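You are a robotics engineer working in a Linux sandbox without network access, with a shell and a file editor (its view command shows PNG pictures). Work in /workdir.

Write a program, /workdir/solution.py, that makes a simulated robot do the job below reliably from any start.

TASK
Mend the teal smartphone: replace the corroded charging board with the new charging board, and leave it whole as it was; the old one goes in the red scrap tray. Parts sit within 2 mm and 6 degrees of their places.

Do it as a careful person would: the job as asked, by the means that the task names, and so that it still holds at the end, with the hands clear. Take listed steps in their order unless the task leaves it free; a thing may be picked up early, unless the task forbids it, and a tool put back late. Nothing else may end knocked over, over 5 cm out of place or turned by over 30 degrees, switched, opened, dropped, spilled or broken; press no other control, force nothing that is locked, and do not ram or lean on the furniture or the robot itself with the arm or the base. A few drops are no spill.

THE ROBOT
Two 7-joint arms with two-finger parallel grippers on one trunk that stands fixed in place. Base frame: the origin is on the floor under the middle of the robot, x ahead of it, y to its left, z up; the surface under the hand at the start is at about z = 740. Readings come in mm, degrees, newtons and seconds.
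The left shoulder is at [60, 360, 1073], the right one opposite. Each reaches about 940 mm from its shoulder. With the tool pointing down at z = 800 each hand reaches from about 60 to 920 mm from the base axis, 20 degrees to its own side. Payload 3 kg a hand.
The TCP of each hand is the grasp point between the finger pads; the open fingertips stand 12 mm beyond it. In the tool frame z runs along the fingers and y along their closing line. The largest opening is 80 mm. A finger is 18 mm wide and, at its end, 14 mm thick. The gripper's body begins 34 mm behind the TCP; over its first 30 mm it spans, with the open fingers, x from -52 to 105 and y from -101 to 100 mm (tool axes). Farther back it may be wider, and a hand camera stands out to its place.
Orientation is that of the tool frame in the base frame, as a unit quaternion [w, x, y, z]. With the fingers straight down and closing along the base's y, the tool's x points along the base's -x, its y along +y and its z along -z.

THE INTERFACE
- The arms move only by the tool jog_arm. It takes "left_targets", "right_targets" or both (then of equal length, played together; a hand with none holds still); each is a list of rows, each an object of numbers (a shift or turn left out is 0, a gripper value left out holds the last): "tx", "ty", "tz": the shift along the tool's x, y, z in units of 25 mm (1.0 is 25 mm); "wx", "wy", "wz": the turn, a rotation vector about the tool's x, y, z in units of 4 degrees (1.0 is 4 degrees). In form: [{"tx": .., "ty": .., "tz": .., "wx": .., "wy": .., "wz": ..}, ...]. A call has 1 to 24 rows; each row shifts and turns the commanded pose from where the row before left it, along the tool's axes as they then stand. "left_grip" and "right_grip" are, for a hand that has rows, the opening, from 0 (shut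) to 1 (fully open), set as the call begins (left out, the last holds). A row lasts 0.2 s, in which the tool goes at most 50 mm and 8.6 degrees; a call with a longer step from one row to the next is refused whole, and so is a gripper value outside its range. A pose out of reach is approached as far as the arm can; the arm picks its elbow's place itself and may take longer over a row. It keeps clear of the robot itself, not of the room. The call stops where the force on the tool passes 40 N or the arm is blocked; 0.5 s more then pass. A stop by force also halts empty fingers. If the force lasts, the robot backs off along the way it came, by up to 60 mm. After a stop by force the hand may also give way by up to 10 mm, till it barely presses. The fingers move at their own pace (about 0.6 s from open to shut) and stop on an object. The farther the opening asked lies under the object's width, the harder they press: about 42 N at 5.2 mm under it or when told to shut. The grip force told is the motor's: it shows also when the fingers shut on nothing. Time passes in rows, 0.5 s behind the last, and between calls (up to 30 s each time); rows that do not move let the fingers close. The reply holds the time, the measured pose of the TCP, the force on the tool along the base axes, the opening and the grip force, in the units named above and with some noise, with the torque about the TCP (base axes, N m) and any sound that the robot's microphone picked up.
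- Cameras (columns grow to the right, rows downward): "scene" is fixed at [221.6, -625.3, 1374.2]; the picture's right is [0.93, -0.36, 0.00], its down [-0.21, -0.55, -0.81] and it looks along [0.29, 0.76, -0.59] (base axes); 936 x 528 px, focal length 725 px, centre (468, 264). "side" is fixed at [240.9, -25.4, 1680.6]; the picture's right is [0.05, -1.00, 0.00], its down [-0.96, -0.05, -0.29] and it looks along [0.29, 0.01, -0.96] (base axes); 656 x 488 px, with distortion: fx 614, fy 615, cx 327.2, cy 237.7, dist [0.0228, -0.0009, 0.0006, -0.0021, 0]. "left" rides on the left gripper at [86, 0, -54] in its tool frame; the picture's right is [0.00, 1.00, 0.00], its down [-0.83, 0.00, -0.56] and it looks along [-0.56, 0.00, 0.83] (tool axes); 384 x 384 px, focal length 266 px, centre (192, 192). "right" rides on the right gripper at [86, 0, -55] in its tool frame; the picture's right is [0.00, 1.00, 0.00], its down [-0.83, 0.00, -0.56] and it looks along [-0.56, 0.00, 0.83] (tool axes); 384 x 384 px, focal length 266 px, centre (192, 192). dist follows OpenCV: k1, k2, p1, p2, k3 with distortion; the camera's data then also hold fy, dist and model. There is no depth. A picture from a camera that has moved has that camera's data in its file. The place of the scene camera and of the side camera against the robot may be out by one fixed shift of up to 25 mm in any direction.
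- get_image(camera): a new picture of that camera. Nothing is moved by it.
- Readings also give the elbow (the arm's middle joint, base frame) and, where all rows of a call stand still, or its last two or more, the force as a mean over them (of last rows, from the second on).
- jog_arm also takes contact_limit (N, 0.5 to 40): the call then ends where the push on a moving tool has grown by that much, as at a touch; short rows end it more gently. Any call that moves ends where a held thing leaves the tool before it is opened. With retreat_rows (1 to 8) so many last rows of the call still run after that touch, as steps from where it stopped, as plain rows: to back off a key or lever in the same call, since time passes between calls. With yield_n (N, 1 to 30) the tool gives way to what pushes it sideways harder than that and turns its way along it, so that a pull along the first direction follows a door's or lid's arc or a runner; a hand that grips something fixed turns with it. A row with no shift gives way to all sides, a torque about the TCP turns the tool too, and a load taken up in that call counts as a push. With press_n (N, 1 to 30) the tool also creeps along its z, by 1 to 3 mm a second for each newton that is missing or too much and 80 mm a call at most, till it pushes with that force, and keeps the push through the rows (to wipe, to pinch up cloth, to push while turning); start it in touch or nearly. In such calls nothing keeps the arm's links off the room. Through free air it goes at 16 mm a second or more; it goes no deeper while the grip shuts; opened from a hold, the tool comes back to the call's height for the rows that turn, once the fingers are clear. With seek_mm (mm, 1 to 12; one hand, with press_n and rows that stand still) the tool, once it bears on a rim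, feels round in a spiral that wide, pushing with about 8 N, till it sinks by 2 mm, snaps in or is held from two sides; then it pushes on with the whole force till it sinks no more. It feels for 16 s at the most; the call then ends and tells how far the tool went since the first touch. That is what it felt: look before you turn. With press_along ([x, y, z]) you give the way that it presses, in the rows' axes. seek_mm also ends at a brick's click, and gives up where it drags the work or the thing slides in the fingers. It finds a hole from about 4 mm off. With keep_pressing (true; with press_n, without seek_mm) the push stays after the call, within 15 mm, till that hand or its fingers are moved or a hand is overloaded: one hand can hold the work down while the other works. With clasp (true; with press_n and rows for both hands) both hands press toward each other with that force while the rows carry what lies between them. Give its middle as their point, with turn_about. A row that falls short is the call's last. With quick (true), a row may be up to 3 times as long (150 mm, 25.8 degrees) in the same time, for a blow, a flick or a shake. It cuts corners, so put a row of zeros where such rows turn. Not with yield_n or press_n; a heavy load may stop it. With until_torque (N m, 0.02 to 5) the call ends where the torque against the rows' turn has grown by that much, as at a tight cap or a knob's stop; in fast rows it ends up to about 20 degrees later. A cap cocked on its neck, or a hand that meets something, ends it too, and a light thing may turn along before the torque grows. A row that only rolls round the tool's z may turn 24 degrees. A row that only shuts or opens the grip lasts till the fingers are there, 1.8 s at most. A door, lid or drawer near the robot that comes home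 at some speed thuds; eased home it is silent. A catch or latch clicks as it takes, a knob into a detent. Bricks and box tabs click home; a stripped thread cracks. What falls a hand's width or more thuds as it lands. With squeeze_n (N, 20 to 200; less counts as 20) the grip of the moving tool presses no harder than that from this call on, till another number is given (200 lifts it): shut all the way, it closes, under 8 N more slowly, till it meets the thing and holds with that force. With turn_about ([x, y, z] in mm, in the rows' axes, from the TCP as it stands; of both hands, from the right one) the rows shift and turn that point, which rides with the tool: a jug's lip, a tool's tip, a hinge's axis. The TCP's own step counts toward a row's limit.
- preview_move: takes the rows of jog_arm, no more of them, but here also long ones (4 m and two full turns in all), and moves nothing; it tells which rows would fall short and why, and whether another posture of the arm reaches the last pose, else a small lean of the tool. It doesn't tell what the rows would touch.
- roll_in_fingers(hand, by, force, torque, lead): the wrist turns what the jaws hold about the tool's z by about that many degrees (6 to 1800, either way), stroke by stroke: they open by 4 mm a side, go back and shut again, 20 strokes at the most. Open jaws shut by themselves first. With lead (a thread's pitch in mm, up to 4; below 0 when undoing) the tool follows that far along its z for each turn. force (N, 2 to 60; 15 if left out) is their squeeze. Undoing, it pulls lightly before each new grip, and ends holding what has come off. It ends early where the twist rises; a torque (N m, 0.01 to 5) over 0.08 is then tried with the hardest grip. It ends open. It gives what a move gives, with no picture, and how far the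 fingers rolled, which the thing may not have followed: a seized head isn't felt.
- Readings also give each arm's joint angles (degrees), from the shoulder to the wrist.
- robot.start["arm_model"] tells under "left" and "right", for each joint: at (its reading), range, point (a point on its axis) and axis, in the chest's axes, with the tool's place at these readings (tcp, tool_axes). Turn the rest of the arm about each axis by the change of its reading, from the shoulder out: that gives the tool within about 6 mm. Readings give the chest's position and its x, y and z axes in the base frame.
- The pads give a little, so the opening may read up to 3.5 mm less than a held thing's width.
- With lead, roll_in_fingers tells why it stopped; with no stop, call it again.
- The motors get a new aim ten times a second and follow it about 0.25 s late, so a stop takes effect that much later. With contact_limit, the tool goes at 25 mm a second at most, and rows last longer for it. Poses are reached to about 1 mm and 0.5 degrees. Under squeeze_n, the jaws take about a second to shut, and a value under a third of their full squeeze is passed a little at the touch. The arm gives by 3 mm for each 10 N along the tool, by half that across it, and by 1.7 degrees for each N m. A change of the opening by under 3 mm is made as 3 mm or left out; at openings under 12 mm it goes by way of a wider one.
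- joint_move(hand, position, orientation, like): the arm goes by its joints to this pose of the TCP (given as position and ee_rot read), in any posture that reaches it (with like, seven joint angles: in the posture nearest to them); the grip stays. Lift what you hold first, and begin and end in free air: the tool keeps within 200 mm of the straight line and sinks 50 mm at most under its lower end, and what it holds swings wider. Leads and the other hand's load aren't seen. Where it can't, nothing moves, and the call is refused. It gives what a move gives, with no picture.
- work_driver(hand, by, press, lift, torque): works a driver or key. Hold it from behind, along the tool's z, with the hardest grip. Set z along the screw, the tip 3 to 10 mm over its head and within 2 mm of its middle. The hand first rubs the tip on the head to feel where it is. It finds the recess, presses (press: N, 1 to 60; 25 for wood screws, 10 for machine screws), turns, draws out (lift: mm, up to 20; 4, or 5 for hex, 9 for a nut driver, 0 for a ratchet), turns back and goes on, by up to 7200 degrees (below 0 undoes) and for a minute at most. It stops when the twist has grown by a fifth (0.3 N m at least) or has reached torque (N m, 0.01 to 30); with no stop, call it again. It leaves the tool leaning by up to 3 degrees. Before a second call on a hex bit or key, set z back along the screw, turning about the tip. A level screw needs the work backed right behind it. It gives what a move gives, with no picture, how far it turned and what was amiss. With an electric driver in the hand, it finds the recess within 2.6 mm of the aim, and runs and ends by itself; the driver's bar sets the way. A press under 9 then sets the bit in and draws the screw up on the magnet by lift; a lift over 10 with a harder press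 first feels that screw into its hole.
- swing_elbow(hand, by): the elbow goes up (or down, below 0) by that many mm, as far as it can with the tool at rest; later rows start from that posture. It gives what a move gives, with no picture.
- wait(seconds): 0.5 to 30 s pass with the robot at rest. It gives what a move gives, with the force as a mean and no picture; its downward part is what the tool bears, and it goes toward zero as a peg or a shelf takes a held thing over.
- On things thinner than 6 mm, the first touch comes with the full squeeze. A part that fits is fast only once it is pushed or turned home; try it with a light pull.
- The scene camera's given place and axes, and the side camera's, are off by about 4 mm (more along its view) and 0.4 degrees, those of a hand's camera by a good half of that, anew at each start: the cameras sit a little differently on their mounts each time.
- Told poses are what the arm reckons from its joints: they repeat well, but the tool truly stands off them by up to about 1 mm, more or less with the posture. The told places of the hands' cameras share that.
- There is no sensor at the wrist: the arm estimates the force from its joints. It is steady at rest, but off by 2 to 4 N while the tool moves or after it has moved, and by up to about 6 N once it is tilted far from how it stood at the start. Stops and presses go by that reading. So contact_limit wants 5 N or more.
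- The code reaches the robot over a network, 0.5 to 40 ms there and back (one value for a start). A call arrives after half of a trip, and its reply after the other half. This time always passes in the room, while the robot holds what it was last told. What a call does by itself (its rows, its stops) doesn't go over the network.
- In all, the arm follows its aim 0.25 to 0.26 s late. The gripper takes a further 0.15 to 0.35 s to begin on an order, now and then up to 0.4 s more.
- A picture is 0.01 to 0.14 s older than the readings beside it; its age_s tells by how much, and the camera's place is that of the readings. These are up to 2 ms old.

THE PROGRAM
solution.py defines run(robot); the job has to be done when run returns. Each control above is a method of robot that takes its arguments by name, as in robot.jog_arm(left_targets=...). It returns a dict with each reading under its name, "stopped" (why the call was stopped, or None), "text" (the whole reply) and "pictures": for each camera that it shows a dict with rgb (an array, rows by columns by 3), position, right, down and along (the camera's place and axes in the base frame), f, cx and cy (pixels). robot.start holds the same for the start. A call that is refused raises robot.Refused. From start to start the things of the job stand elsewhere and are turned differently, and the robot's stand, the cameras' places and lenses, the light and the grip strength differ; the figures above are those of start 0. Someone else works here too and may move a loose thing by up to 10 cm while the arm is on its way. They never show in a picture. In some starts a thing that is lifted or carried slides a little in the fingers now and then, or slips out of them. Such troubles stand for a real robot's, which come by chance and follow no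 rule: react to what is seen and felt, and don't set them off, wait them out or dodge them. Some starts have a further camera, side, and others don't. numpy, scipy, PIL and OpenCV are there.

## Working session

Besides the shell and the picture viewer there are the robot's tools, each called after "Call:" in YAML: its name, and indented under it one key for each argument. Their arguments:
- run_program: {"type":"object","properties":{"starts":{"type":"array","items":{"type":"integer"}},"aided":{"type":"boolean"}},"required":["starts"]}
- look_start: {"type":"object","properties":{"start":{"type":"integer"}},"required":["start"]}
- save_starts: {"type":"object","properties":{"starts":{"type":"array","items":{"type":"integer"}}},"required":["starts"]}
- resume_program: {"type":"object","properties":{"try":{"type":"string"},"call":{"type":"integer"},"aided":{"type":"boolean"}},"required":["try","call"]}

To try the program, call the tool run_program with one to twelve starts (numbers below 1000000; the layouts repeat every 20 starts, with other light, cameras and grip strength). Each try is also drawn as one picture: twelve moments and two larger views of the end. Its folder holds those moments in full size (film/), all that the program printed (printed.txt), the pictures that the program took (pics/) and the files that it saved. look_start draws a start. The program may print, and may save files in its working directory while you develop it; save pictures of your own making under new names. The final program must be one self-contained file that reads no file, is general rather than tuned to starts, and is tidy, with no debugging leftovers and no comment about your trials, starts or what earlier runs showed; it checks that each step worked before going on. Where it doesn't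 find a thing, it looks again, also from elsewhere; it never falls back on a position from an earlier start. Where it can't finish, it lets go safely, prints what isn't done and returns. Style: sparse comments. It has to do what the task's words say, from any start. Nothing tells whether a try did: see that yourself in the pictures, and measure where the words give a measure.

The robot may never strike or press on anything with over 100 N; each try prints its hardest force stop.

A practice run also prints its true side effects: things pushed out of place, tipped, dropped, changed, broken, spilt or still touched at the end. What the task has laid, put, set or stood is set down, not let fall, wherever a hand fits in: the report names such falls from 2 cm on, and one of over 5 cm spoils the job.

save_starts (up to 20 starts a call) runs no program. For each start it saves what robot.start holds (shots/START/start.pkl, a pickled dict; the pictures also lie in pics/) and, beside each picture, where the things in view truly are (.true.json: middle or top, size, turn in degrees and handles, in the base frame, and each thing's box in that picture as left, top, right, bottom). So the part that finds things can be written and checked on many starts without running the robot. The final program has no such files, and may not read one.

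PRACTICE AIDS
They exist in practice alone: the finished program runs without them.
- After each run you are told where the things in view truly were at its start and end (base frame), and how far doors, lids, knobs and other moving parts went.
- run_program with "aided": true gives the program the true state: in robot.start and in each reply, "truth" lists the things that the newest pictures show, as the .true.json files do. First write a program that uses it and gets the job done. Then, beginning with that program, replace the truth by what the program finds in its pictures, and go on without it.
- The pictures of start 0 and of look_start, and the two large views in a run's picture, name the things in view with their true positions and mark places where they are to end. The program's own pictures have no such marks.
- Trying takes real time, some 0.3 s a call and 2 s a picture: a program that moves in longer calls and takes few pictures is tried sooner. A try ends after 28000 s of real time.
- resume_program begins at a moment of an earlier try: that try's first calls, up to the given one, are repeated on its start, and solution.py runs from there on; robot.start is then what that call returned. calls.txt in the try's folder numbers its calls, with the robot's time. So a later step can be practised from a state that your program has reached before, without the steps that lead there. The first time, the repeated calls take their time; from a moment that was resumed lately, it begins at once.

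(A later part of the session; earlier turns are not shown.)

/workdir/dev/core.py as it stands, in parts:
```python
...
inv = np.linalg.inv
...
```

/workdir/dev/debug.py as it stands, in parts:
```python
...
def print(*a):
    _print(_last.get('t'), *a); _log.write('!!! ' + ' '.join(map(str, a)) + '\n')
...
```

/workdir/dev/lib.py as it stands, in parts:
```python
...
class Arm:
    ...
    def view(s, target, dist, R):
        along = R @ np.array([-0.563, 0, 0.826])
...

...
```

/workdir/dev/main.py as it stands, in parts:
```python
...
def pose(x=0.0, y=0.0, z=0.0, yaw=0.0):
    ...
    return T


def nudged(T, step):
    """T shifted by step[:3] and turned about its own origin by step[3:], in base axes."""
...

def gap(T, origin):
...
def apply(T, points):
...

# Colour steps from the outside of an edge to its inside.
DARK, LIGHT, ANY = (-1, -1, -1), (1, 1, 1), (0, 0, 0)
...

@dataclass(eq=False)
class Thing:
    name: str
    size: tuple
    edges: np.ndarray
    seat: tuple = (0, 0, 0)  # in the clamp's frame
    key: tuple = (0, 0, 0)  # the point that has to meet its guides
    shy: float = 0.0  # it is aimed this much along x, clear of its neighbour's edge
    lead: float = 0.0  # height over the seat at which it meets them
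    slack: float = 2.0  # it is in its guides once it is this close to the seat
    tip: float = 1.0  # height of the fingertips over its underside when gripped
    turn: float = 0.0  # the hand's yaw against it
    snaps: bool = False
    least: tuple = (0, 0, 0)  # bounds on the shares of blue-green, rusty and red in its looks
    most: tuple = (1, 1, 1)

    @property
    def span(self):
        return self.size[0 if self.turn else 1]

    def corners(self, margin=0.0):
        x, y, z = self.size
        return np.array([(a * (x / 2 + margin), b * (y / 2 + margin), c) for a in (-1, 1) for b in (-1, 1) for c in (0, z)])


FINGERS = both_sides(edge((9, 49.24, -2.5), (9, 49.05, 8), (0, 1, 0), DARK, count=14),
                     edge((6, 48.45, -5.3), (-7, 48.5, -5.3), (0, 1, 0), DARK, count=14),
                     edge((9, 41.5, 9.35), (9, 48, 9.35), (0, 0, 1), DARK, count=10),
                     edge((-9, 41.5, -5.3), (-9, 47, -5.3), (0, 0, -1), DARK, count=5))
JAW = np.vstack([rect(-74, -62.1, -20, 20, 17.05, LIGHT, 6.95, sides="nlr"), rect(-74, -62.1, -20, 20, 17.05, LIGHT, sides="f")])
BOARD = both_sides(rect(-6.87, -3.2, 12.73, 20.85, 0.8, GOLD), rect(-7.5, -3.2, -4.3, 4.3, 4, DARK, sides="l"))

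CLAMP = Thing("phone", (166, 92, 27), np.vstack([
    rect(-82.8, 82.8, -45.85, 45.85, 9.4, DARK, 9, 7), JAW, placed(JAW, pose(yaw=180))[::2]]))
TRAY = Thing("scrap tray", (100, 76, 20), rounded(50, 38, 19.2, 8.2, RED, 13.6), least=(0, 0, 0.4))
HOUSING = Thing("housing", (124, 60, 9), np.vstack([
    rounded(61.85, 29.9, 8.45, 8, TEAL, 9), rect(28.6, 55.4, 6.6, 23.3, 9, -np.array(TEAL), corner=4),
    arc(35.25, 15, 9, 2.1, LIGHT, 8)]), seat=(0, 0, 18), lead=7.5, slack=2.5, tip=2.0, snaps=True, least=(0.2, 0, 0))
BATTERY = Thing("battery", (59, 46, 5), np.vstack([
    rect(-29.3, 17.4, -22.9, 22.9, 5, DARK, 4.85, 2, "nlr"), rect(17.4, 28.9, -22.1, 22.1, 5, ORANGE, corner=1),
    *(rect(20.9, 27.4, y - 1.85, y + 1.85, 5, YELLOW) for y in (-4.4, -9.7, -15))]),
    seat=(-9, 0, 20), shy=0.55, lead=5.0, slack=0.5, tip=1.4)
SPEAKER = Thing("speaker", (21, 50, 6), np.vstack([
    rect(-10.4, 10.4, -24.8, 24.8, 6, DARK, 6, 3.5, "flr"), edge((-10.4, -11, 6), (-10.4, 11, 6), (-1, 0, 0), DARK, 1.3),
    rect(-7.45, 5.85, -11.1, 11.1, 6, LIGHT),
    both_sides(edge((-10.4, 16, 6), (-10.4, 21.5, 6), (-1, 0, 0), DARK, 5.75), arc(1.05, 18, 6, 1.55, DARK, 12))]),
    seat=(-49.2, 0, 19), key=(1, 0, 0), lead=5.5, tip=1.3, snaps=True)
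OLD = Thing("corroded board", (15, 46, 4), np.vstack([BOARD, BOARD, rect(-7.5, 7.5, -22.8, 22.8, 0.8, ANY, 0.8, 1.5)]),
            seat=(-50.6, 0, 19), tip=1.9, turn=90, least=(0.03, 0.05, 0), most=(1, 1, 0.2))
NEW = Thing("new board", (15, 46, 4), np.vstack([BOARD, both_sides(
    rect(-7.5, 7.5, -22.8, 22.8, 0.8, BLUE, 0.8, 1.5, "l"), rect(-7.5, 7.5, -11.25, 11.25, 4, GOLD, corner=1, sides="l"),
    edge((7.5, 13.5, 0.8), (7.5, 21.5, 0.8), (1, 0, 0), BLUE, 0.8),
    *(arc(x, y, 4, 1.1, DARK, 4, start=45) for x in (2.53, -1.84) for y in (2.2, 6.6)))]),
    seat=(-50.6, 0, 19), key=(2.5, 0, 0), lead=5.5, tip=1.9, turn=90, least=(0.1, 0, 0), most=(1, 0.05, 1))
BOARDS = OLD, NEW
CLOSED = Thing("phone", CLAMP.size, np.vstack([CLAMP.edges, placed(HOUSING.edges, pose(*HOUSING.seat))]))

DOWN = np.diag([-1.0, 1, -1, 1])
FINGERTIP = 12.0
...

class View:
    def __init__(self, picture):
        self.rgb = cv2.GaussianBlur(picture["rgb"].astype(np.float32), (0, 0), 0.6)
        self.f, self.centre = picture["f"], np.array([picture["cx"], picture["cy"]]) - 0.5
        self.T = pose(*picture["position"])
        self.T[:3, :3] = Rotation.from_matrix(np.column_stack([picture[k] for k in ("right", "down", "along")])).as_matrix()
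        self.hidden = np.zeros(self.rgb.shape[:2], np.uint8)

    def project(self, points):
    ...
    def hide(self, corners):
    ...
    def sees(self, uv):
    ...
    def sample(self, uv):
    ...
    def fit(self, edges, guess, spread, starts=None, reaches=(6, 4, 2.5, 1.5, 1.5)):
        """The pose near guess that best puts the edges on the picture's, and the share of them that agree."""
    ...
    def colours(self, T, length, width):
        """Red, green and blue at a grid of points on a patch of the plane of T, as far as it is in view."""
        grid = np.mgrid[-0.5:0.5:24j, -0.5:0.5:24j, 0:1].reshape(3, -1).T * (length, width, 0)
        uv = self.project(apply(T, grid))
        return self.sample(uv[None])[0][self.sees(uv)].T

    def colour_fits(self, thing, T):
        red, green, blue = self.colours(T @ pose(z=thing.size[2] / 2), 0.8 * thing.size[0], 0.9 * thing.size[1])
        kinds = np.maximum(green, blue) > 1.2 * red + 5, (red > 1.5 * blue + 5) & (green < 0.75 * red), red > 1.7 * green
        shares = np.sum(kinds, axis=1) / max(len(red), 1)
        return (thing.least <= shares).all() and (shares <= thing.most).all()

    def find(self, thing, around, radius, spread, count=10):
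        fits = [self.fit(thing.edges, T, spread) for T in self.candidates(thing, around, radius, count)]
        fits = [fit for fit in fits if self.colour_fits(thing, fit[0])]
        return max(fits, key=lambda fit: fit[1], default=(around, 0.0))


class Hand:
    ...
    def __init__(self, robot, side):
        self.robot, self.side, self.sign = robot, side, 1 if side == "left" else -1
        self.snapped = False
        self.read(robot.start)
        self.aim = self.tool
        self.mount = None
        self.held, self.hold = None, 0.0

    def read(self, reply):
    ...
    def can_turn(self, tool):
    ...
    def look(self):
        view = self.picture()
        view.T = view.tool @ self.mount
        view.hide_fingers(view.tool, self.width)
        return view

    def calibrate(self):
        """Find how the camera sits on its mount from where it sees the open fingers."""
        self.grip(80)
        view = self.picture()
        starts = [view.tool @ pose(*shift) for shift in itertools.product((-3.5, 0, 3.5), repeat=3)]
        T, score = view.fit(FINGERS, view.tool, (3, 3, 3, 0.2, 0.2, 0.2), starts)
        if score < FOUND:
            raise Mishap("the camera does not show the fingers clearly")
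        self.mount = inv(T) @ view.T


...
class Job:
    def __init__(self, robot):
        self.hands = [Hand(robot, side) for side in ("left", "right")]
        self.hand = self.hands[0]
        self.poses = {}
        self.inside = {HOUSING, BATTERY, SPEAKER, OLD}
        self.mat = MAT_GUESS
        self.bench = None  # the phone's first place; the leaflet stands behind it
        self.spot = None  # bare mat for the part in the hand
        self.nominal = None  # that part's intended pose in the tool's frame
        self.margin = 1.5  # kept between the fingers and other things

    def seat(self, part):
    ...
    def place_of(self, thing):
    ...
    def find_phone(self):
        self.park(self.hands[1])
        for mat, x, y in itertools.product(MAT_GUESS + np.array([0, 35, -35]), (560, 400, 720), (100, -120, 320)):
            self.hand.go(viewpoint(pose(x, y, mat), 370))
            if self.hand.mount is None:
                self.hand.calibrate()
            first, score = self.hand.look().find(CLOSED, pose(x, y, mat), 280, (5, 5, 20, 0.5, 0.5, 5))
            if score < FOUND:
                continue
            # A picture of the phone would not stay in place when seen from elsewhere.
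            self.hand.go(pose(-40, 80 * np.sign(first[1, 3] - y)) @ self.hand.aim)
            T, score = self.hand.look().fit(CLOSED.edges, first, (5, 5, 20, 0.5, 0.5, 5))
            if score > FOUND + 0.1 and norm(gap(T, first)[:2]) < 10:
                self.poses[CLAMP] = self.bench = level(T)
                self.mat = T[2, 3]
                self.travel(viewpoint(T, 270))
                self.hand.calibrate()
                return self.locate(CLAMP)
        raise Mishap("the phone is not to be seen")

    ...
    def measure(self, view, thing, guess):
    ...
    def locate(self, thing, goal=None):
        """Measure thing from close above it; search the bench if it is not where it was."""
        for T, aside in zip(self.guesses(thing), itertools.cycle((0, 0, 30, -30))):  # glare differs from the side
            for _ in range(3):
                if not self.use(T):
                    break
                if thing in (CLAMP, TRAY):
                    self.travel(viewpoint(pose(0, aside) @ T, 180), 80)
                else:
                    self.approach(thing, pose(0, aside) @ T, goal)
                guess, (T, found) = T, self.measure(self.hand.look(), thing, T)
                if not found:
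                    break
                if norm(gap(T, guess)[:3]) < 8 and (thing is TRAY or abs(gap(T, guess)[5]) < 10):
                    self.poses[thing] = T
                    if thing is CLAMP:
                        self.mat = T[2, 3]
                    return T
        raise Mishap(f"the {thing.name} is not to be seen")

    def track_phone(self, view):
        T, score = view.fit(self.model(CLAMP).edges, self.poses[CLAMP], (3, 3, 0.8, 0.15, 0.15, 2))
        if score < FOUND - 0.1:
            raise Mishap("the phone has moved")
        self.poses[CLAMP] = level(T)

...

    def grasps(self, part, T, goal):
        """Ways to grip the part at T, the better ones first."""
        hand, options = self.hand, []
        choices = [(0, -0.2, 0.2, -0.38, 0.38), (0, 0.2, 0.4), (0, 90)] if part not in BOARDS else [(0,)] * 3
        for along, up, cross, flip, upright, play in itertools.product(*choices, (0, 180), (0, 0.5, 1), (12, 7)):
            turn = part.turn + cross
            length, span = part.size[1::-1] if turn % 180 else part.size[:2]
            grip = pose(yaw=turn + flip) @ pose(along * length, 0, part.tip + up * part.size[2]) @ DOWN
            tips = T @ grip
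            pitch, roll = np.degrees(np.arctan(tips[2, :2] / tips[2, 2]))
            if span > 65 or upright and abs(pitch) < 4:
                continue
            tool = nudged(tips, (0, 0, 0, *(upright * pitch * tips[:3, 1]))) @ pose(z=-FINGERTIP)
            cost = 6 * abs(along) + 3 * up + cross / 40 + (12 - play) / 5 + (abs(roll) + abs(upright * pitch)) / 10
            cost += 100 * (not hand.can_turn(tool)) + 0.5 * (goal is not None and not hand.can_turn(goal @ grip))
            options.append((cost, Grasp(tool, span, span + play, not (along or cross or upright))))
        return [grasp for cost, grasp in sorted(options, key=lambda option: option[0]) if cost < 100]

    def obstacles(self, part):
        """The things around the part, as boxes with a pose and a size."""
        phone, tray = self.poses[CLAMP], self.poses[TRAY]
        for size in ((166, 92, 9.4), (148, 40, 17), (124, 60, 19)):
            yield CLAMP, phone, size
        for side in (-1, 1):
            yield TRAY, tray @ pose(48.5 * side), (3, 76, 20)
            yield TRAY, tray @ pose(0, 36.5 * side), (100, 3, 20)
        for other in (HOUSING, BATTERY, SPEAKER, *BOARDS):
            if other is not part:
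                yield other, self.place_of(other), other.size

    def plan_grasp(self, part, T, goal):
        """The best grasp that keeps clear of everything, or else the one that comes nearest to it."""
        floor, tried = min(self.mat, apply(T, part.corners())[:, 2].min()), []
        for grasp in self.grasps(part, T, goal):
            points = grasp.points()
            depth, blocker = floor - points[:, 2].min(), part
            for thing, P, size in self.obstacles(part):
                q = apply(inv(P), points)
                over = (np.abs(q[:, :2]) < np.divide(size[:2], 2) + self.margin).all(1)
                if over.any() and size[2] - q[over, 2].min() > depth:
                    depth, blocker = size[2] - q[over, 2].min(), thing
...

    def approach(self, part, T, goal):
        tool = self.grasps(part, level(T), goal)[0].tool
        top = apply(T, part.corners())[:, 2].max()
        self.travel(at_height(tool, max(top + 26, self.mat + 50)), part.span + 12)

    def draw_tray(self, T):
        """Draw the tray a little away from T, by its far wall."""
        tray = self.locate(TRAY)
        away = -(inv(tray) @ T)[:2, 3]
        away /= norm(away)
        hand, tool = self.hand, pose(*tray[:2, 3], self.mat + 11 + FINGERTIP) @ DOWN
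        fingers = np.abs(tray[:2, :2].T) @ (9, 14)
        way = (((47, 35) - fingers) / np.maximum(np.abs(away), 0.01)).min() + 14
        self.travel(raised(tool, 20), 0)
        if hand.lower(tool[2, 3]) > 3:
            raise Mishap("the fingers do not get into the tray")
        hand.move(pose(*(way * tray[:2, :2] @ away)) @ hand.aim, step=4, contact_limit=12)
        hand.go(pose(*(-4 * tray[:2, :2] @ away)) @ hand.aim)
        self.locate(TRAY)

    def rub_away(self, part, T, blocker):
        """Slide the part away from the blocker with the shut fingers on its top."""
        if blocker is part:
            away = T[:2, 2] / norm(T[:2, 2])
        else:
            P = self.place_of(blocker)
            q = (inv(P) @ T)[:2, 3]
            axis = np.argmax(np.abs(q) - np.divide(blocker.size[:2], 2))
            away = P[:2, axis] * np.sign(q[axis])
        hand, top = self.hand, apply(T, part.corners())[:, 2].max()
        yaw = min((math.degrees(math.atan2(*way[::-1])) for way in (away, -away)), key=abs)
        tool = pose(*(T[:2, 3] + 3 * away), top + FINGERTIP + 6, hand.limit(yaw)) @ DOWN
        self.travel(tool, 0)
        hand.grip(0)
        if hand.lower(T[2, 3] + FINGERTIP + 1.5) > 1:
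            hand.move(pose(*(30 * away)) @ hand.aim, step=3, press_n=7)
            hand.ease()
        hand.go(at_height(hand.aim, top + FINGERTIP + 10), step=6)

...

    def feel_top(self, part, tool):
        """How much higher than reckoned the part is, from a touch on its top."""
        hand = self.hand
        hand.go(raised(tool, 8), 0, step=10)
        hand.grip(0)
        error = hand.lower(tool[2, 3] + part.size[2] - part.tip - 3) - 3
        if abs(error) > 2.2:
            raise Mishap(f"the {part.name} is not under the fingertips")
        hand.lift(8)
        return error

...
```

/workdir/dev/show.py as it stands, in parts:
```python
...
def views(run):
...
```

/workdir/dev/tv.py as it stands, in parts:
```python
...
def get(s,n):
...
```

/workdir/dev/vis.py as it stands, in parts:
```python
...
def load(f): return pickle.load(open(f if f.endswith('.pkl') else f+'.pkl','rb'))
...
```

View /workdir/pics/z.png

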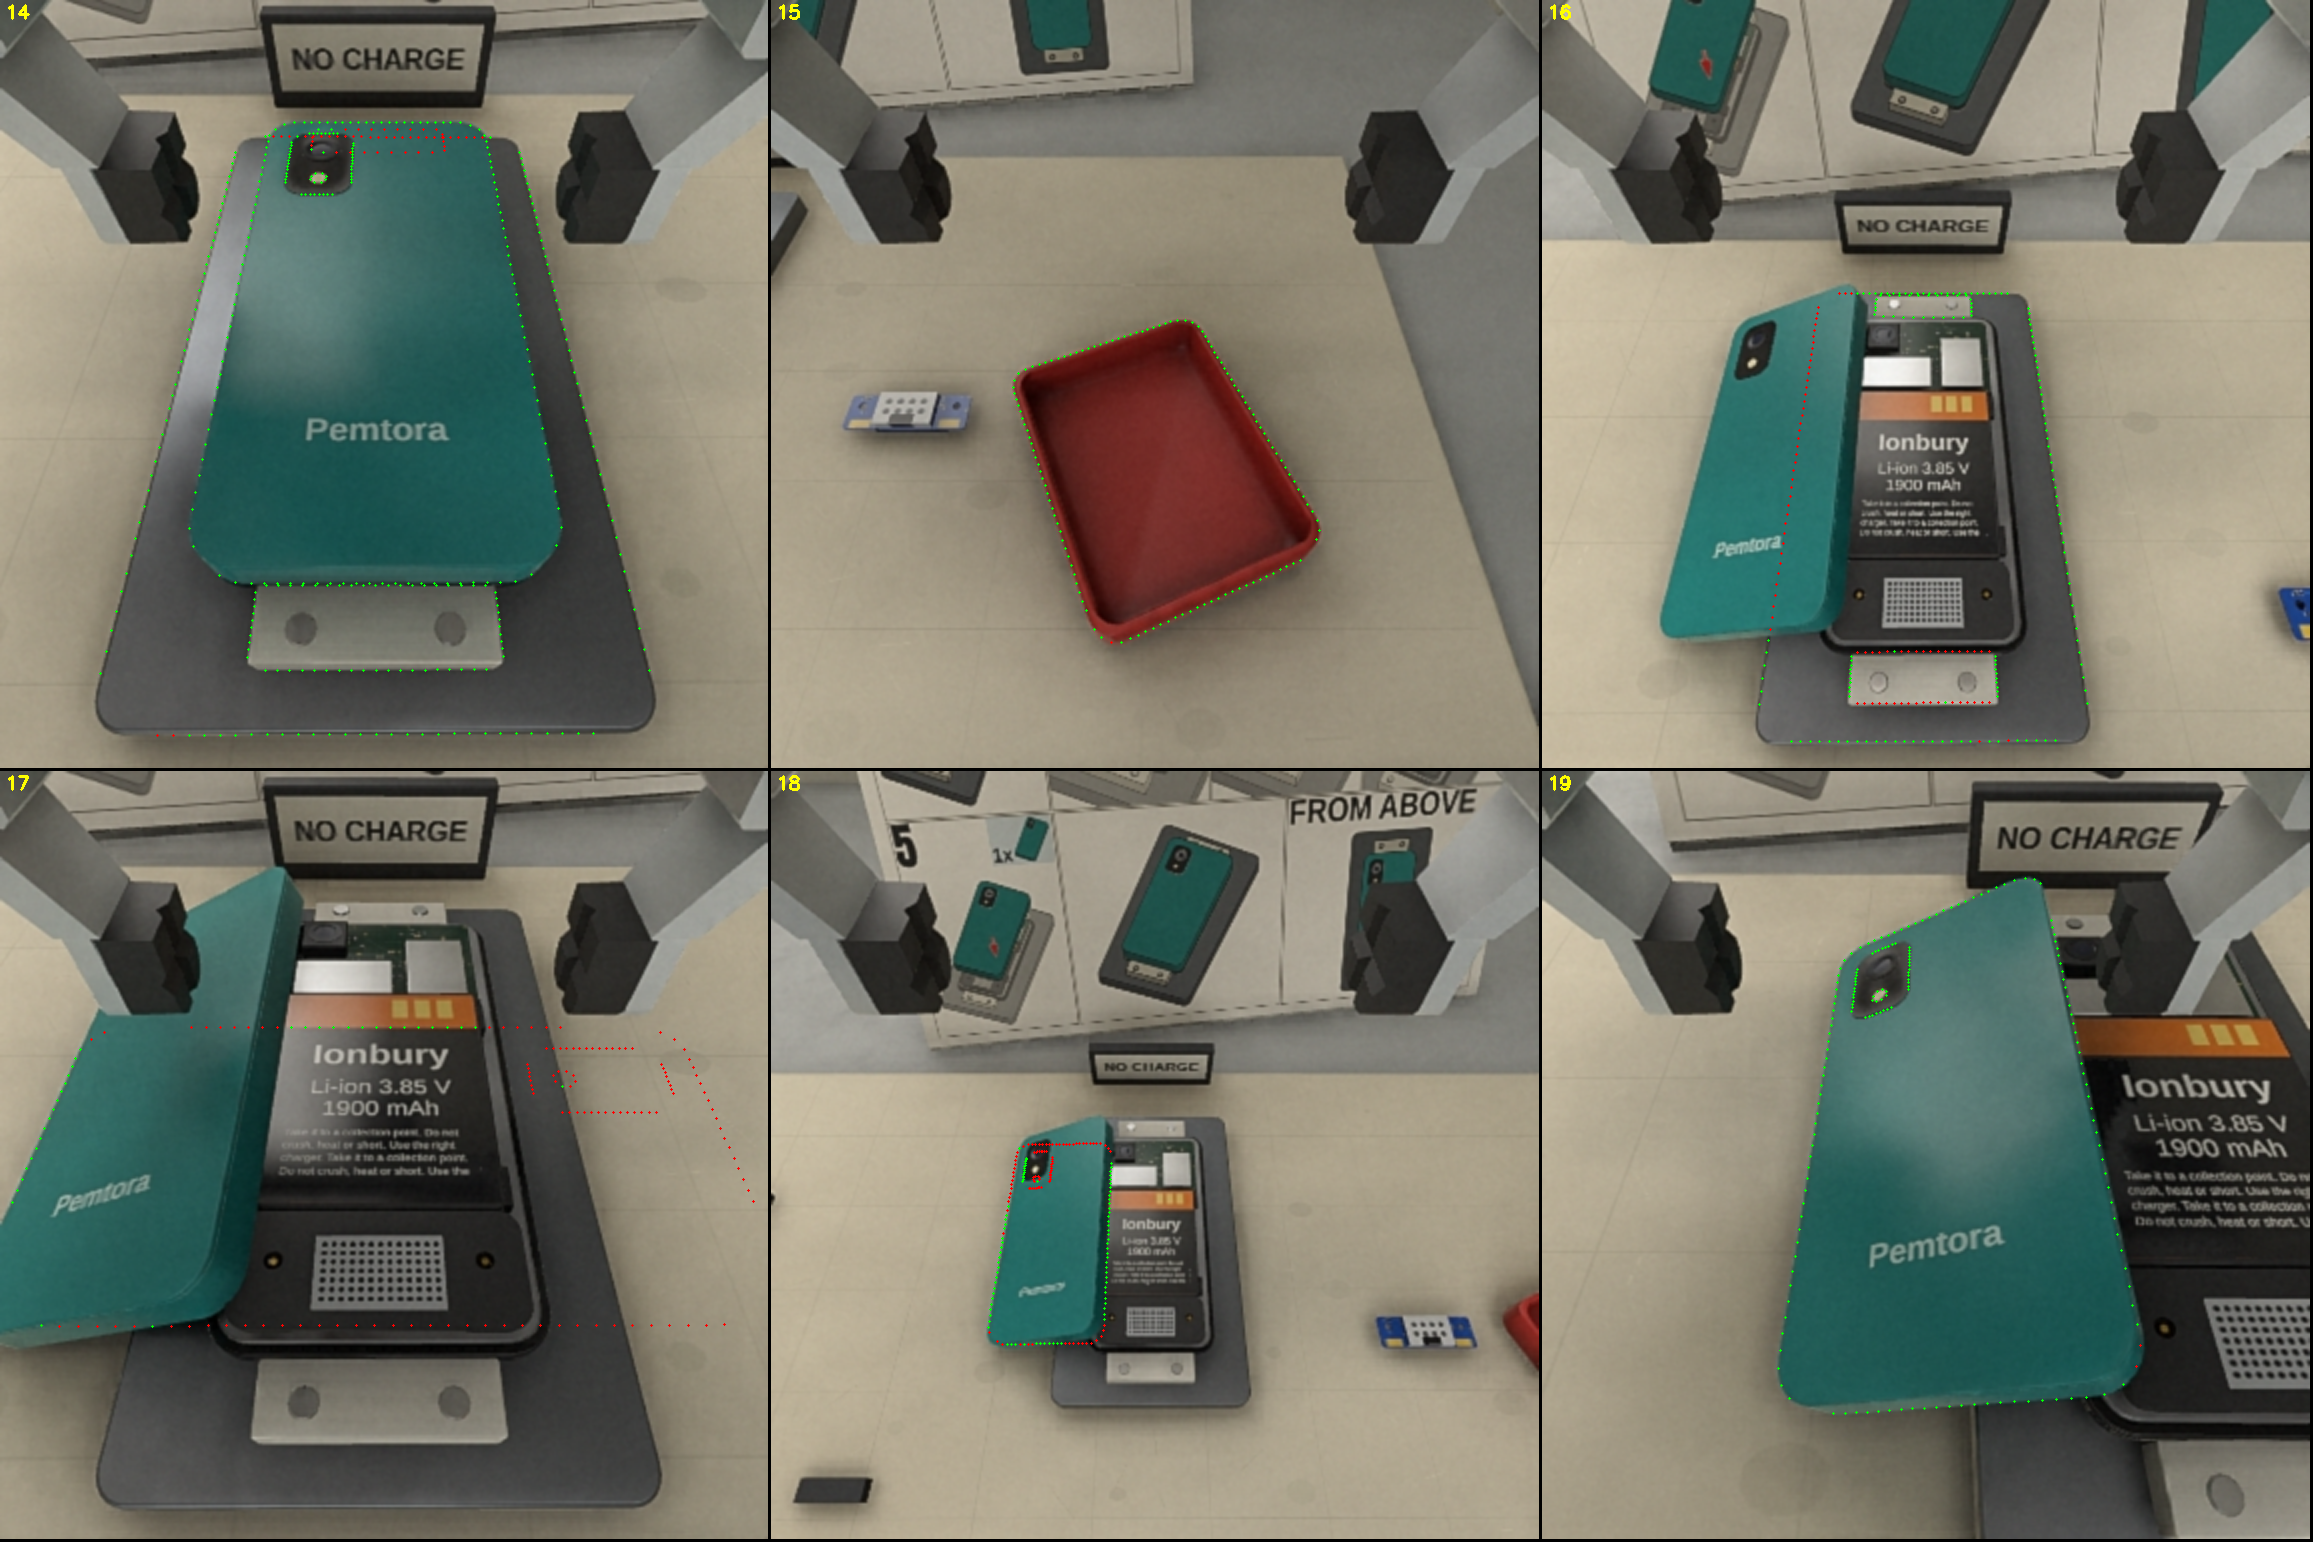

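```bash
cd /workdir/dev; cat tv.py | head -40; cat > wb.py <<'E'
from show import *
import os
rows=[]
for d in sorted(glob.glob('/workdir/runs/02[0289]_*')):
    if not os.path.exists(d+'/views.pkl'): continue
    V=views(os.path.basename(d))
    v=V[1]
    m=(v.hidden>0)
    vv=View.__new__(View); vv.__dict__.update(V[3].__dict__)
    out=[]
    for n in (2,3,5):
        v=V[n]
        pts=np.array([(11.5,s*(40+y),z) for s in (1,-1) for y in (14,16,18,20) for z in (-18,-21,-24,-27)])
        c=v.sample(v.project(apply(v.tool,pts))[None])[0]
        c=np.median(c,0); out.append(c)
    v=V[5]; mat=np.median(v.rgb[250:380].reshape(-1,3),0)
    print(os.path.basename(d),[np.round(c/c[1],2).tolist()[::2] for c in out[:1]],round(out[0][1]),'mat',np.round(mat/mat[1],2)[::2],round(mat[1]), np.round(mat/mat[1]/(out[0]/out[0][1]),2)[::2])
E
python3 wb.py
```

```text
from main import *
tilt_of=lambda T: math.degrees(math.acos(np.clip(T[2,2],-1,1)))
import main,pickle,glob,json,time
from vis import load,save
np.set_printoptions(suppress=True,linewidth=170,precision=2)
CEN={0:(530,40),3:(630,90),4:(480,190),7:(580,140),13:(680,190)}
def mount(c):
    v=View(c); v.tool=v.T@inv(Hand.MOUNT)
    T,sc=v.fit(FINGERS,v.tool,(3,3,3,.2,.2,.2),[v.tool@pose(x,y) for x in (-4,0,4) for y in (-4,0,4)])
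    return inv(T)@v.T,sc
_m={}
def mk(c,m,w):
    v=View(c); v.tool=v.T@inv(Hand.MOUNT); v.T=v.tool@m; v.hide_fingers(v.tool,w); return v
def get(s,n):
    if s not in _m: _m[s]=mount(load(f'../runs/010_start{s}/fin80'))[0]
    c=load(f'../runs/010_start{s}/{n}'); return mk(c,_m[s],c['w'])
def draw(v,items,s=2,box=None):
    im=cv2.resize(v.rgb.clip(0,255).astype(np.uint8)[:,:,::-1],None,fx=s,fy=s,interpolation=cv2.INTER_CUBIC)
    for e,T in items:
        p,uv,n,off,w,seen=v.match(e,T,1.5)
        for a,o,ww,se in zip(uv,off,w,seen):
            if se: cv2.circle(im,tuple(np.round((a+.5)*s-.5).astype(int)),1,(0,255,0) if ww>.15 and abs(o)<.8 else (0,0,255),-1)
    im=im[::-1,::-1].copy()
    if box: im=im[box[1]*s:box[3]*s,box[0]*s:box[2]*s]
    return im
020_start25 [[0.9700000286102295, 0.9800000190734863]] 178 mat [1.04 0.89] 129 [1.07 0.91]
020_start41 [[1.0299999713897705, 0.9200000166893005]] 139 mat [1.04 0.92] 161 [1.01 1.  ]
020_start42 [[1.0399999618530273, 0.8899999856948853]] 180 mat [1.06 0.84] 141 [1.02 0.95]
020_start45 [[1.0099999904632568, 0.9800000190734863]] 150 mat [1.03 0.95] 141 [1.02 0.96]
020_start46 [[0.9700000286102295, 0.9700000286102295]] 151 mat [1.01 0.92] 133 [1.03 0.95]
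020_start49 [[0.9800000190734863, 0.949999988079071]] 152 mat [1.02 0.93] 178 [1.03 0.98]
020_start51 [[1.0499999523162842, 0.8899999856948853]] 116 mat [1.07 0.9 ] 119 [1.02 1.01]
020_start52 [[1.1100000143051147, 0.8799999952316284]] 114 mat [1.12 0.88] 123 [1.01 0.99]
022_start41 [[1.0299999713897705, 0.9200000166893005]] 140 mat [1.05 0.92] 160 [1.02 1.  ]
022_start43 [[1.0399999618530273, 0.8799999952316284]] 104 mat [1.04 0.88] 121 [1. 1.]
022_start44 [[1.0399999618530273, 0.9100000262260437]] 133 mat [1.06 0.87] 121 [1.02 0.96]
022_start47 [[0.9800000190734863, 0.9300000071525574]] 161 mat [0.99 0.92] 171 [1.01 0.99]
022_start48 [[1.0, 0.9399999976158142]] 117 mat [1.02 0.91] 123 [1.02 0.97]
022_start50 [[1.0199999809265137, 0.9300000071525574]] 142 mat [1.01 0.92] 173 [0.99 1.  ]
022_start53 [[0.9599999785423279, 1.0]] 169 mat [1.   0.94] 163 [1.04 0.95]
022_start54 [[0.9800000190734863, 0.9399999976158142]] 115 mat [0.96 0.94] 141 [0.98 1.  ]
022_start55 [[0.9900000095367432, 1.0199999809265137]] 148 mat [1.01 0.94] 112 [1.01 0.92]
022_start56 [[0.9800000190734863, 0.949999988079071]] 165 mat [1.02 0.91] 128 [1.03 0.96]
022_start57 [[1.0700000524520874, 0.9100000262260437]] 192 mat [1.09 0.89] 176 [1.02 0.98]
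022_start58 [[1.0199999809265137, 0.9399999976158142]] 148 mat [1.06 0.9 ] 162 [1.04 0.96]
028_start44 [[1.0399999618530273, 0.9100000262260437]] 133 mat [1.06 0.87] 122 [1.02 0.96]
028_start47 [[0.9700000286102295, 0.9200000166893005]] 159 mat [0.99 0.92] 170 [1.02 1.  ]
028_start57 [[1.0700000524520874, 0.9100000262260437]] 192 mat [1.09 0.88] 176 [1.01 0.97]
028_start59 [[1.0, 1.0299999713897705]] 184 mat [1.03 0.98] 145 [1.03 0.95]
029_start41 [[1.0299999713897705, 0.9200000166893005]] 139 mat [1.04 0.92] 160 [1.01 0.99]
029_start45 [[1.0099999904632568, 0.9800000190734863]] 150 mat [1.02 0.94] 142 [1.01 0.96]
029_start46 [[0.9800000190734863, 0.9700000286102295]] 151 mat [1.01 0.92] 132 [1.03 0.95]
029_start48 [[1.0, 0.9399999976158142]] 117 mat [1.02 0.91] 122 [1.02 0.97]
029_start52 [[1.1100000143051147, 0.8799999952316284]] 114 mat [1.12 0.88] 123 [1.01 1.  ]
029_start53 [[0.9599999785423279, 1.0]] 170 mat [0.99 0.94] 164 [1.04 0.94]
```

```bash
cd /workdir/dev; cat > wb2.py <<'E'
from show import *
import os
pts=np.array([(11.5,s*(40+y),z) for s in (1,-1) for y in (14,16,18,20) for z in (-18,-21,-24,-27)])
def shares(v,thing,T):
    red, green, blue = v.colours(T @ pose(z=thing.size[2] / 2), 0.8 * thing.size[0], 0.9 * thing.size[1])
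    kinds = np.maximum(green, blue) > 1.2 * red + 5, (red > 1.5 * blue + 5) & (green < 0.75 * red), red > 1.7 * green, np.maximum(green, blue) > 1.1 * red + 3, (red > 1.3 * blue + 5) & (green < 0.85 * red)
    return np.sum(kinds, axis=1) / max(len(red), 1), len(red)
R={}
for d in sorted(glob.glob('/workdir/runs/02[0289]_*')):
    if not os.path.exists(d+'/views.pkl'): continue
    V=views(os.path.basename(d)); v=V[2]
    c=np.median(v.sample(v.project(apply(v.tool,pts))[None])[0],0); gain=c.mean()/c
    poses={}
    for n,v in V.items():
        v.rgb=v.rgb*gain
        for name,e,T in v.items:
            th={'new board':NEW,'corroded board':OLD,'housing':HOUSING,'scrap tray':TRAY}.get(name)
            if th and v.fit(th.edges,T,(.1,)*6,reaches=(1.5,))[1]>0.75: poses.setdefault(th,[]).append(T)
    # the old board's seat
    ph=[T for v in V.values() for name,e,T in v.items if name=='phone']
    poses.setdefault(OLD,[]).append(ph[8]@pose(*OLD.seat))
    if '029_start52' in d: poses[OLD].append(pose(573,61,746,-24))
    for n,v in V.items():
        for th,Ts in poses.items():
            seenT=[]
            for T in Ts:
                if any(norm(gap(T,S)[:3])<5 for S in seenT): continue
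                seenT.append(T)
                if not v.sees(v.project(apply(T,th.corners()))).all(): continue
                T2,sc=v.fit(th.edges,T,(2,2,2,1,1,2),reaches=(2.5,1.5))
                if sc>0.7:
                    s,k=shares(v,th,T2)
                    R.setdefault(th.name,[]).append((*s,v.T[2,3]-T[2,3],sc,int(os.path.basename(d)[-2:]),n))
for k,a in R.items():
    a=np.array(a); print(k,len(a)); print(np.percentile(a[:,:7],[0,1,5,50,95,99,100],axis=0))
pickle.dump(R,open('wb2.pkl','wb'))
E
python3 wb2.py
```

```text
new board 602
[[  0.09   0.     0.     0.19   0.    55.59   0.71]
 [  0.18   0.     0.     0.28   0.    67.59   0.8 ]
 [  0.27   0.     0.     0.34   0.    88.21   0.88]
 [  0.36   0.     0.     0.4    0.   263.76   0.94]
 [  0.4    0.     0.     0.8    0.06 365.58   0.97]
 [  0.45   0.     0.     0.85   0.07 367.64   0.97]
 [  0.47   0.     0.     0.89   0.07 369.46   0.98]]
scrap tray 502
[[  0.     0.89   0.86   0.     0.92 102.3    0.7 ]
 [  0.     0.89   0.88   0.     0.93 174.64   0.73]
 [  0.     0.9    0.89   0.     0.93 177.77   0.86]
 [  0.     1.     1.     0.     1.   183.02   0.99]
 [  0.01   1.     1.     0.01   1.   371.8    1.  ]
 [  0.01   1.     1.     0.02   1.   374.39   1.  ]
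 [  0.01   1.     1.     0.02   1.   375.23   1.  ]]
housing 560
[[  0.59   0.     0.     0.77   0.    64.81   0.71]
 [  0.75   0.     0.     0.92   0.    66.74   0.74]
 [  0.8    0.     0.     0.94   0.    86.43   0.78]
 [  0.95   0.     0.     0.95   0.   250.63   0.98]
 [  0.97   0.     0.     0.98   0.   352.07   1.  ]
 [  0.97   0.     0.     0.98   0.   354.75   1.  ]
 [  0.97   0.     0.     0.99   0.   356.43   1.  ]]
corroded board 170
[[  0.     0.     0.     0.     0.    55.88   0.7 ]
 [  0.     0.     0.     0.     0.    64.91   0.76]
 [  0.     0.     0.     0.     0.01  84.26   0.82]
 [  0.07   0.09   0.     0.14   0.34 176.5    0.9 ]
 [  0.36   0.33   0.02   0.37   0.56 268.95   0.96]
 [  0.36   0.37   0.07   0.39   0.58 270.03   0.97]
 [  0.37   0.46   0.1    0.4    0.63 270.55   0.98]]
```

```bash
cd /workdir/dev; python3 -c "
import pickle,numpy as np
np.set_printoptions(suppress=True,linewidth=170,precision=2)
a=np.array(pickle.load(open('wb2.pkl','rb'))['corroded board'])
for s in sorted(set(a[:,7])):
    b=a[a[:,7]==s]; print(int(s),' | '.join(f'{int(r[8])}: {r[0]:.2f} {r[1]:.2f} {r[4]:.2f}' for r in b if r[0]<0.22 or r[1]>0.02)[:230])
"
```

```text
25 18: 0.02 0.01 0.24 | 21: 0.00 0.07 0.38 | 22: 0.07 0.31 0.54
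41 21: 0.04 0.03 0.28 | 22: 0.11 0.30 0.56 | 22: 0.11 0.30 0.56 | 24: 0.09 0.22 0.44 | 28: 0.02 0.08 0.33 | 29: 0.00 0.07 0.32 | 30: 0.08 0.17 0.38 | 31: 0.03 0.39 0.58 | 33: 0.00 0.09 0.37 | 35: 0.11 0.22 0.42 | 35: 0.10 0.21 0.43 |
42 25: 0.01 0.00 0.15 | 26: 0.10 0.28 0.52
43 21: 0.03 0.05 0.27 | 25: 0.11 0.37 0.56
44 22: 0.10 0.26 0.51
45 21: 0.02 0.00 0.15 | 22: 0.11 0.22 0.50 | 33: 0.10 0.23 0.51
46 21: 0.01 0.00 0.24 | 22: 0.10 0.31 0.59 | 18: 0.01 0.05 0.17 | 22: 0.09 0.32 0.58 | 34: 0.16 0.00 0.02 | 35: 0.15 0.00 0.01
47 26: 0.11 0.23 0.53 | 22: 0.11 0.25 0.55
48 21: 0.01 0.04 0.14 | 25: 0.11 0.31 0.56
49 21: 0.03 0.03 0.31 | 22: 0.10 0.27 0.53
50 25: 0.12 0.25 0.51
51 21: 0.05 0.04 0.15 | 24: 0.03 0.00 0.22 | 25: 0.11 0.28 0.53
52 21: 0.06 0.09 0.32 | 22: 0.09 0.30 0.56 | 19: 0.14 0.17 0.42 | 20: 0.05 0.07 0.32 | 21: 0.07 0.10 0.33 | 22: 0.04 0.03 0.22 | 26: 0.10 0.29 0.52 | 27: 0.06 0.09 0.35 | 28: 0.09 0.23 0.42 | 29: 0.06 0.10 0.35 | 30: 0.06 0.13 0.35 |
53 25: 0.10 0.28 0.55 | 36: 0.14 0.00 0.01 | 37: 0.15 0.00 0.01 | 32: 0.09 0.29 0.56
54 23: 0.05 0.24 0.50
55 25: 0.10 0.28 0.51
56 26: 0.11 0.25 0.54
57 27: 0.12 0.35 0.55
58 22: 0.11 0.26 0.50
59 18: 0.04 0.05 0.25 | 22: 0.10 0.27 0.55
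```

```bash
cd /workdir/dev; python3 - <<'E'
s=open('wb2.py').read()
s=s.replace("return np.sum(kinds, axis=1) / max(len(red), 1), len(red)","return (red.mean()/blue.mean(), red.mean()/green.mean(), green.mean()/blue.mean(), *(np.sum(kinds, axis=1) / max(len(red), 1))[3:]), len(red)")
s=s.replace("R.setdefault(th.name,[])","R.setdefault(th.name+(' (new really)' if th is OLD and (s[4]<0.09) else ''),[])")
open('wb3.py','w').write(s)
E
python3 wb3.py
```

```text
new board 602
[[  0.73   0.88   0.81   0.19   0.    55.59   0.71]
 [  0.74   0.9    0.82   0.28   0.    67.59   0.8 ]
 [  0.76   0.91   0.83   0.34   0.    88.21   0.88]
 [  0.84   0.96   0.87   0.4    0.   263.76   0.94]
 [  0.94   1.01   0.93   0.8    0.06 365.58   0.97]
 [  1.     1.04   0.96   0.85   0.07 367.64   0.97]
 [  1.06   1.07   0.99   0.89   0.07 369.46   0.98]]
scrap tray 502
[[  2.25   2.23   1.01   0.     0.92 102.3    0.7 ]
 [  2.32   2.26   1.01   0.     0.93 174.64   0.73]
 [  2.51   2.32   1.04   0.     0.93 177.77   0.86]
 [  3.13   2.93   1.07   0.     1.   183.02   0.99]
 [  3.69   3.37   1.13   0.01   1.   371.8    1.  ]
 [  4.23   3.63   1.16   0.02   1.   374.39   1.  ]
 [  5.1    4.17   1.22   0.02   1.   375.23   1.  ]]
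housing 560
[[  0.32   0.33   0.94   0.77   0.    64.81   0.71]
 [  0.33   0.35   0.94   0.92   0.    66.74   0.74]
 [  0.36   0.37   0.95   0.94   0.    86.43   0.78]
 [  0.55   0.56   0.99   0.95   0.   250.63   0.98]
 [  0.69   0.69   1.02   0.98   0.   352.07   1.  ]
 [  0.71   0.72   1.04   0.98   0.   354.75   1.  ]
 [  0.74   0.74   1.06   0.99   0.   356.43   1.  ]]
corroded board 130
[[  1.1    1.07   1.03   0.     0.14  81.46   0.7 ]
 [  1.15   1.07   1.07   0.     0.15  83.44   0.75]
 [  1.21   1.09   1.12   0.     0.22  86.03   0.81]
 [  1.37   1.13   1.21   0.12   0.35 178.05   0.92]
 [  1.63   1.18   1.41   0.16   0.56 269.04   0.96]
 [  1.68   1.23   1.44   0.18   0.58 270.27   0.97]
 [  1.69   1.26   1.47   0.19   0.63 270.55   0.98]]
corroded board (new really) 40
[[ 0.82  0.94  0.85  0.26  0.   55.88  0.8 ]
 [ 0.82  0.95  0.86  0.27  0.   59.18  0.81]
 [ 0.84  0.95  0.87  0.29  0.   65.13  0.87]
 [ 0.88  0.97  0.91  0.37  0.05 87.82  0.89]
 [ 0.96  1.01  0.95  0.39  0.07 90.05  0.96]
 [ 0.96  1.02  0.95  0.4   0.07 92.13  0.97]
 [ 0.96  1.02  0.95  0.4   0.07 93.28  0.97]]
```

```bash
cd /workdir/dev; python3 - <<'E'
s=open('main.py').read()
def rep(a,b,n=1):
    global s
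    assert s.count(a)==n,(a,s.count(a))
    s=s.replace(a,b)
def between(a,b,new):
    global s
    i=s.index(a); j=s.index(b,i)
    s=s[:i]+new+s[j:]
# colour
rep("""    least: tuple = (0, 0, 0)  # bounds on the shares of blue-green, rusty and red in its looks
    most: tuple = (1, 1, 1)
""","""    warmth: tuple = (0, math.inf)  # bounds on red over blue in its looks
""")
rep("least=(0, 0, 0.4))","warmth=(1.7, math.inf))")
rep("least=(0.2, 0, 0))","warmth=(0, 0.92))")
rep("least=(0.03, 0.05, 0), most=(1, 1, 0.2))","warmth=(1.08, 2))")
rep("least=(0.1, 0, 0), most=(1, 0.05, 1))","warmth=(0.55, 1.1))")
between("    def colour_fits(","    def find(","""    def colour_fits(self, thing, T):
        red, _, blue = self.colours(T @ pose(z=thing.size[2] / 2), 0.8 * thing.size[0], 0.9 * thing.size[1]).sum(1)
        return thing.warmth[0] < red / (blue + 1) < thing.warmth[1]

""")
rep("""        self.mount = None
""","""        self.mount = self.balance = None
""")
rep("""        view.T = view.tool @ self.mount
""","""        view.T = view.tool @ self.mount
        view.rgb *= self.balance
""")
rep('''"""Find how the camera sits on its mount from where it sees the open fingers."""''','''"""Find how the camera sits on its mount, and its colour cast, from how it sees the open fingers."""''')
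rep("""        self.mount = inv(T) @ view.T
""","""        shanks = apply(T, list(itertools.product([11.5], (-59, -55, 55, 59), (-18, -22, -26))))
        grey = np.median(view.sample(view.project(shanks)[None])[0], axis=0)
        self.mount, self.balance = inv(T) @ view.T, grey.mean() / grey
""")
# geometry
rep("""    def corners(self, margin=0.0):
        x, y, z = self.size
        return np.array([(a * (x / 2 + margin), b * (y / 2 + margin), c) for a in (-1, 1) for b in (-1, 1) for c in (0, z)])
""","""    def corners(self, margin=0.0):
        return box(self.size[0] + 2 * margin, self.size[1] + 2 * margin, self.size[2])
""")
rep("""# Colour steps from""","""def box(length, width, height):
    return np.array(list(itertools.product((-length / 2, length / 2), (-width / 2, width / 2), (0, height))))


def patch(length, width, count):
    return np.mgrid[-0.5:0.5:count * 1j, -0.5:0.5:count * 1j, 0:1].reshape(3, -1).T * (length, width, 0)


# Colour steps from""")
rep("""        grid = np.mgrid[-0.5:0.5:24j, -0.5:0.5:24j, 0:1].reshape(3, -1).T * (length, width, 0)
        uv = self.project(apply(T, grid))
""","""        uv = self.project(apply(T, patch(length, width, 24)))
""")
between("@dataclass\nclass Grasp","class View",'''@dataclass
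class Grasp:
    tool: np.ndarray
    span: float
    opening: float
    plain: bool  # the part can be fitted with it
    clear: bool = True

    def fingertips(self):
        stroke = np.arange(self.span / 2, self.opening / 2 + 15.1, 2.5)
        return apply(self.tool, list(itertools.product(np.linspace(-9, 9, 5), np.r_[stroke, -stroke], [FINGERTIP])))

    def points(self):
        return np.vstack([self.fingertips(), apply(self.tool @ pose(26.5, 0, -30), patch(157, 202, 10))])


class Relief:
    """A map of the heights around T, in cells of a millimetre, with every outline widened a little."""

    def __init__(self, T, floor, bodies, points):
        self.corner, self.floor = T[:2, 3] - 200, floor
        heights = np.full((400, 400), floor, np.float32)
        for body in sorted(bodies, key=lambda body: body[:, 2].max()):
            outline = cv2.convexHull(np.round(body[:, 1::-1] - self.corner[::-1]).astype(np.int32))
            cv2.fillConvexPoly(heights, outline, max(body[:, 2].max(), floor))
        np.maximum.at(heights, self.cells(points), points[:, 2])
        self.heights = cv2.dilate(heights, np.ones((3, 3)))

    def cells(self, points):
        return tuple(np.round(points[:, :2] - self.corner).astype(int).clip(0, 399).T)

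    def depth(self, points):
        """How far the points dip into it at the worst."""
        return (self.heights[self.cells(points)] - points[:, 2]).max()


''')
rep("""        self.margin = 1.5  # kept between the fingers and other things
""","""        self.clutter = np.empty((0, 3))  # unknown things around the part last measured
        self.bumps = []  # where the fingers were stopped on their way to it
        self.draws = 0  # how often the tray has been drawn aside
""")
rep("""                guess, (T, found) = T, self.measure(self.hand.look(), thing, T)
""","""                guess, view = T, self.hand.look()
                T, found = self.measure(view, thing, guess)
""")
rep("""                        self.mat = T[2, 3]
                    return T
""","""                        self.mat = T[2, 3]
                    elif thing is not TRAY:
                        self.clutter = self.clutter_in(view, T)
                    return T
""")
rep("""    def track_phone(self""",'''    def clutter_in(self, view, T):
        """Points on the tops of the dark, unknown things around T, such as the rests."""
        for thing in {*self.poses, *self.inside}:
            view.hide(apply(self.place_of(thing), thing.corners(1.5)))
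        points = apply(pose(*T[:2, 3], self.mat), patch(200, 200, 135))
        dark = np.ones(len(points), bool)
        for height in (0, 3):
            uv = view.project(points + (0, 0, height))
            colour, seen = view.sample(uv[None])[0], view.sees(uv)
            dark &= seen & (colour < 0.45 * np.median(colour[seen], axis=0)).any(1)
        return points[dark] + (0, 0, 6.3)

    def track_phone(self''')
between("    def grasps(self","    def approach(",'''    def grasps(self, part, T, goal):
        """Ways to grip the part at T, the better ones first."""
        hand, options = self.hand, []
        choices = [(0, -0.2, 0.2, -0.38, 0.38), (0, 0.2, 0.4), (0, 90)] if part not in BOARDS else [(0,)] * 3
        for along, up, cross, flip in itertools.product(*choices, (0, 180)):
            turn = part.turn + cross
            length, span = part.size[1::-1] if turn % 180 else part.size[:2]
            grip = pose(yaw=turn + flip) @ pose(along * length, 0, part.tip + up * part.size[2]) @ DOWN
            tips = T @ grip
            if span > 65 or not hand.can_turn(tips):
                continue
            pitch, roll = np.degrees(np.arctan(tips[2, :2] / tips[2, 2]))
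            low = pose(0, math.copysign(span / 2, roll))
            for unpitch, unroll in itertools.product(*([0] if abs(a) < 4 else [0, a / 3, 2 * a / 3] for a in (pitch, roll))):
                tool = nudged(tips @ low, (0, 0, 0, *(unpitch * tips[:3, 1] - unroll * tips[:3, 0])))
                tool = tool @ inv(low) @ pose(z=-FINGERTIP)
                cost = 6 * abs(along) + 3 * up + cross / 40 + (abs(roll) + abs(unpitch) + 3 * abs(unroll)) / 10
                cost += 0.5 * (goal is not None and not hand.can_turn(goal @ grip))
                plain = not (along or cross or unpitch or unroll)
                options += [(cost, Grasp(tool, span, span + 12, plain)), (cost + 1, Grasp(tool, span, span + 7, plain))]
        return [grasp for _, grasp in sorted(options, key=lambda option: option[0])]

    def relief(self, part, T, with_tray=True):
        """What stands around the part at T."""
        phone, tray = self.poses[CLAMP], self.poses[TRAY]
        bodies = [apply(phone, box(*size)) for size in ((166, 92, 9.4), (148, 40, 17), (124, 60, 19))]
        bodies.append(apply(phone @ pose(41), box(38, 54, 24)))
        bodies += [apply(self.place_of(other), other.corners()) for other in PARTS if other is not part]
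        if with_tray:
            bodies += [apply(tray @ pose(48.5 * side), box(3, 76, 20)) for side in (-1, 1)]
            bodies += [apply(tray @ pose(0, 36.5 * side), box(100, 3, 20)) for side in (-1, 1)]
        floor = min(self.mat, apply(T, part.corners())[:, 2].min())
        return Relief(T, floor, bodies, np.vstack([self.clutter, *self.bumps[1:]]))  # one bump may be chance

    def plan_grasp(self, part, T, goal, relief):
        """The best grasp that keeps clear of everything, or else the one that comes nearest to it."""
        tried = []
        for grasp in self.grasps(part, T, goal):
            depth = relief.depth(grasp.points())
            if depth < -0.5:
                return grasp
            grasp.clear = depth < 0.3
            tried.append((depth, grasp))
        return min(tried, key=lambda trial: trial[0])[1]

''')
rep("BOARDS = OLD, NEW\n","BOARDS = OLD, NEW\nPARTS = HOUSING, BATTERY, SPEAKER, OLD, NEW\n")
rep("""        tray = self.locate(TRAY)
        away =""","""        self.draws += 1
        tray = self.locate(TRAY)
        away =""")
between("    def rub_away(","    def feel_top(",'''    def pusher(self, part, T, yaw, way, relief):
        """The pose, if any, from which the shut fingers can push the part that far in the direction yaw."""
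        back = (T @ pose(yaw=yaw) @ pose(-part.size[yaw // 90 % 2] / 2, 0, part.size[2]))[:3, 3]
        for turn, (length, width) in itertools.product((0, 180), [(18, 28)]), :
            pass

    def reach_for(self, part, goal):
        pass

''')
open('main.py','w').write(s)
E
grep -n "def pusher" main.py
```

```text
750:    def pusher(self, part, T, yaw, way, relief):
```

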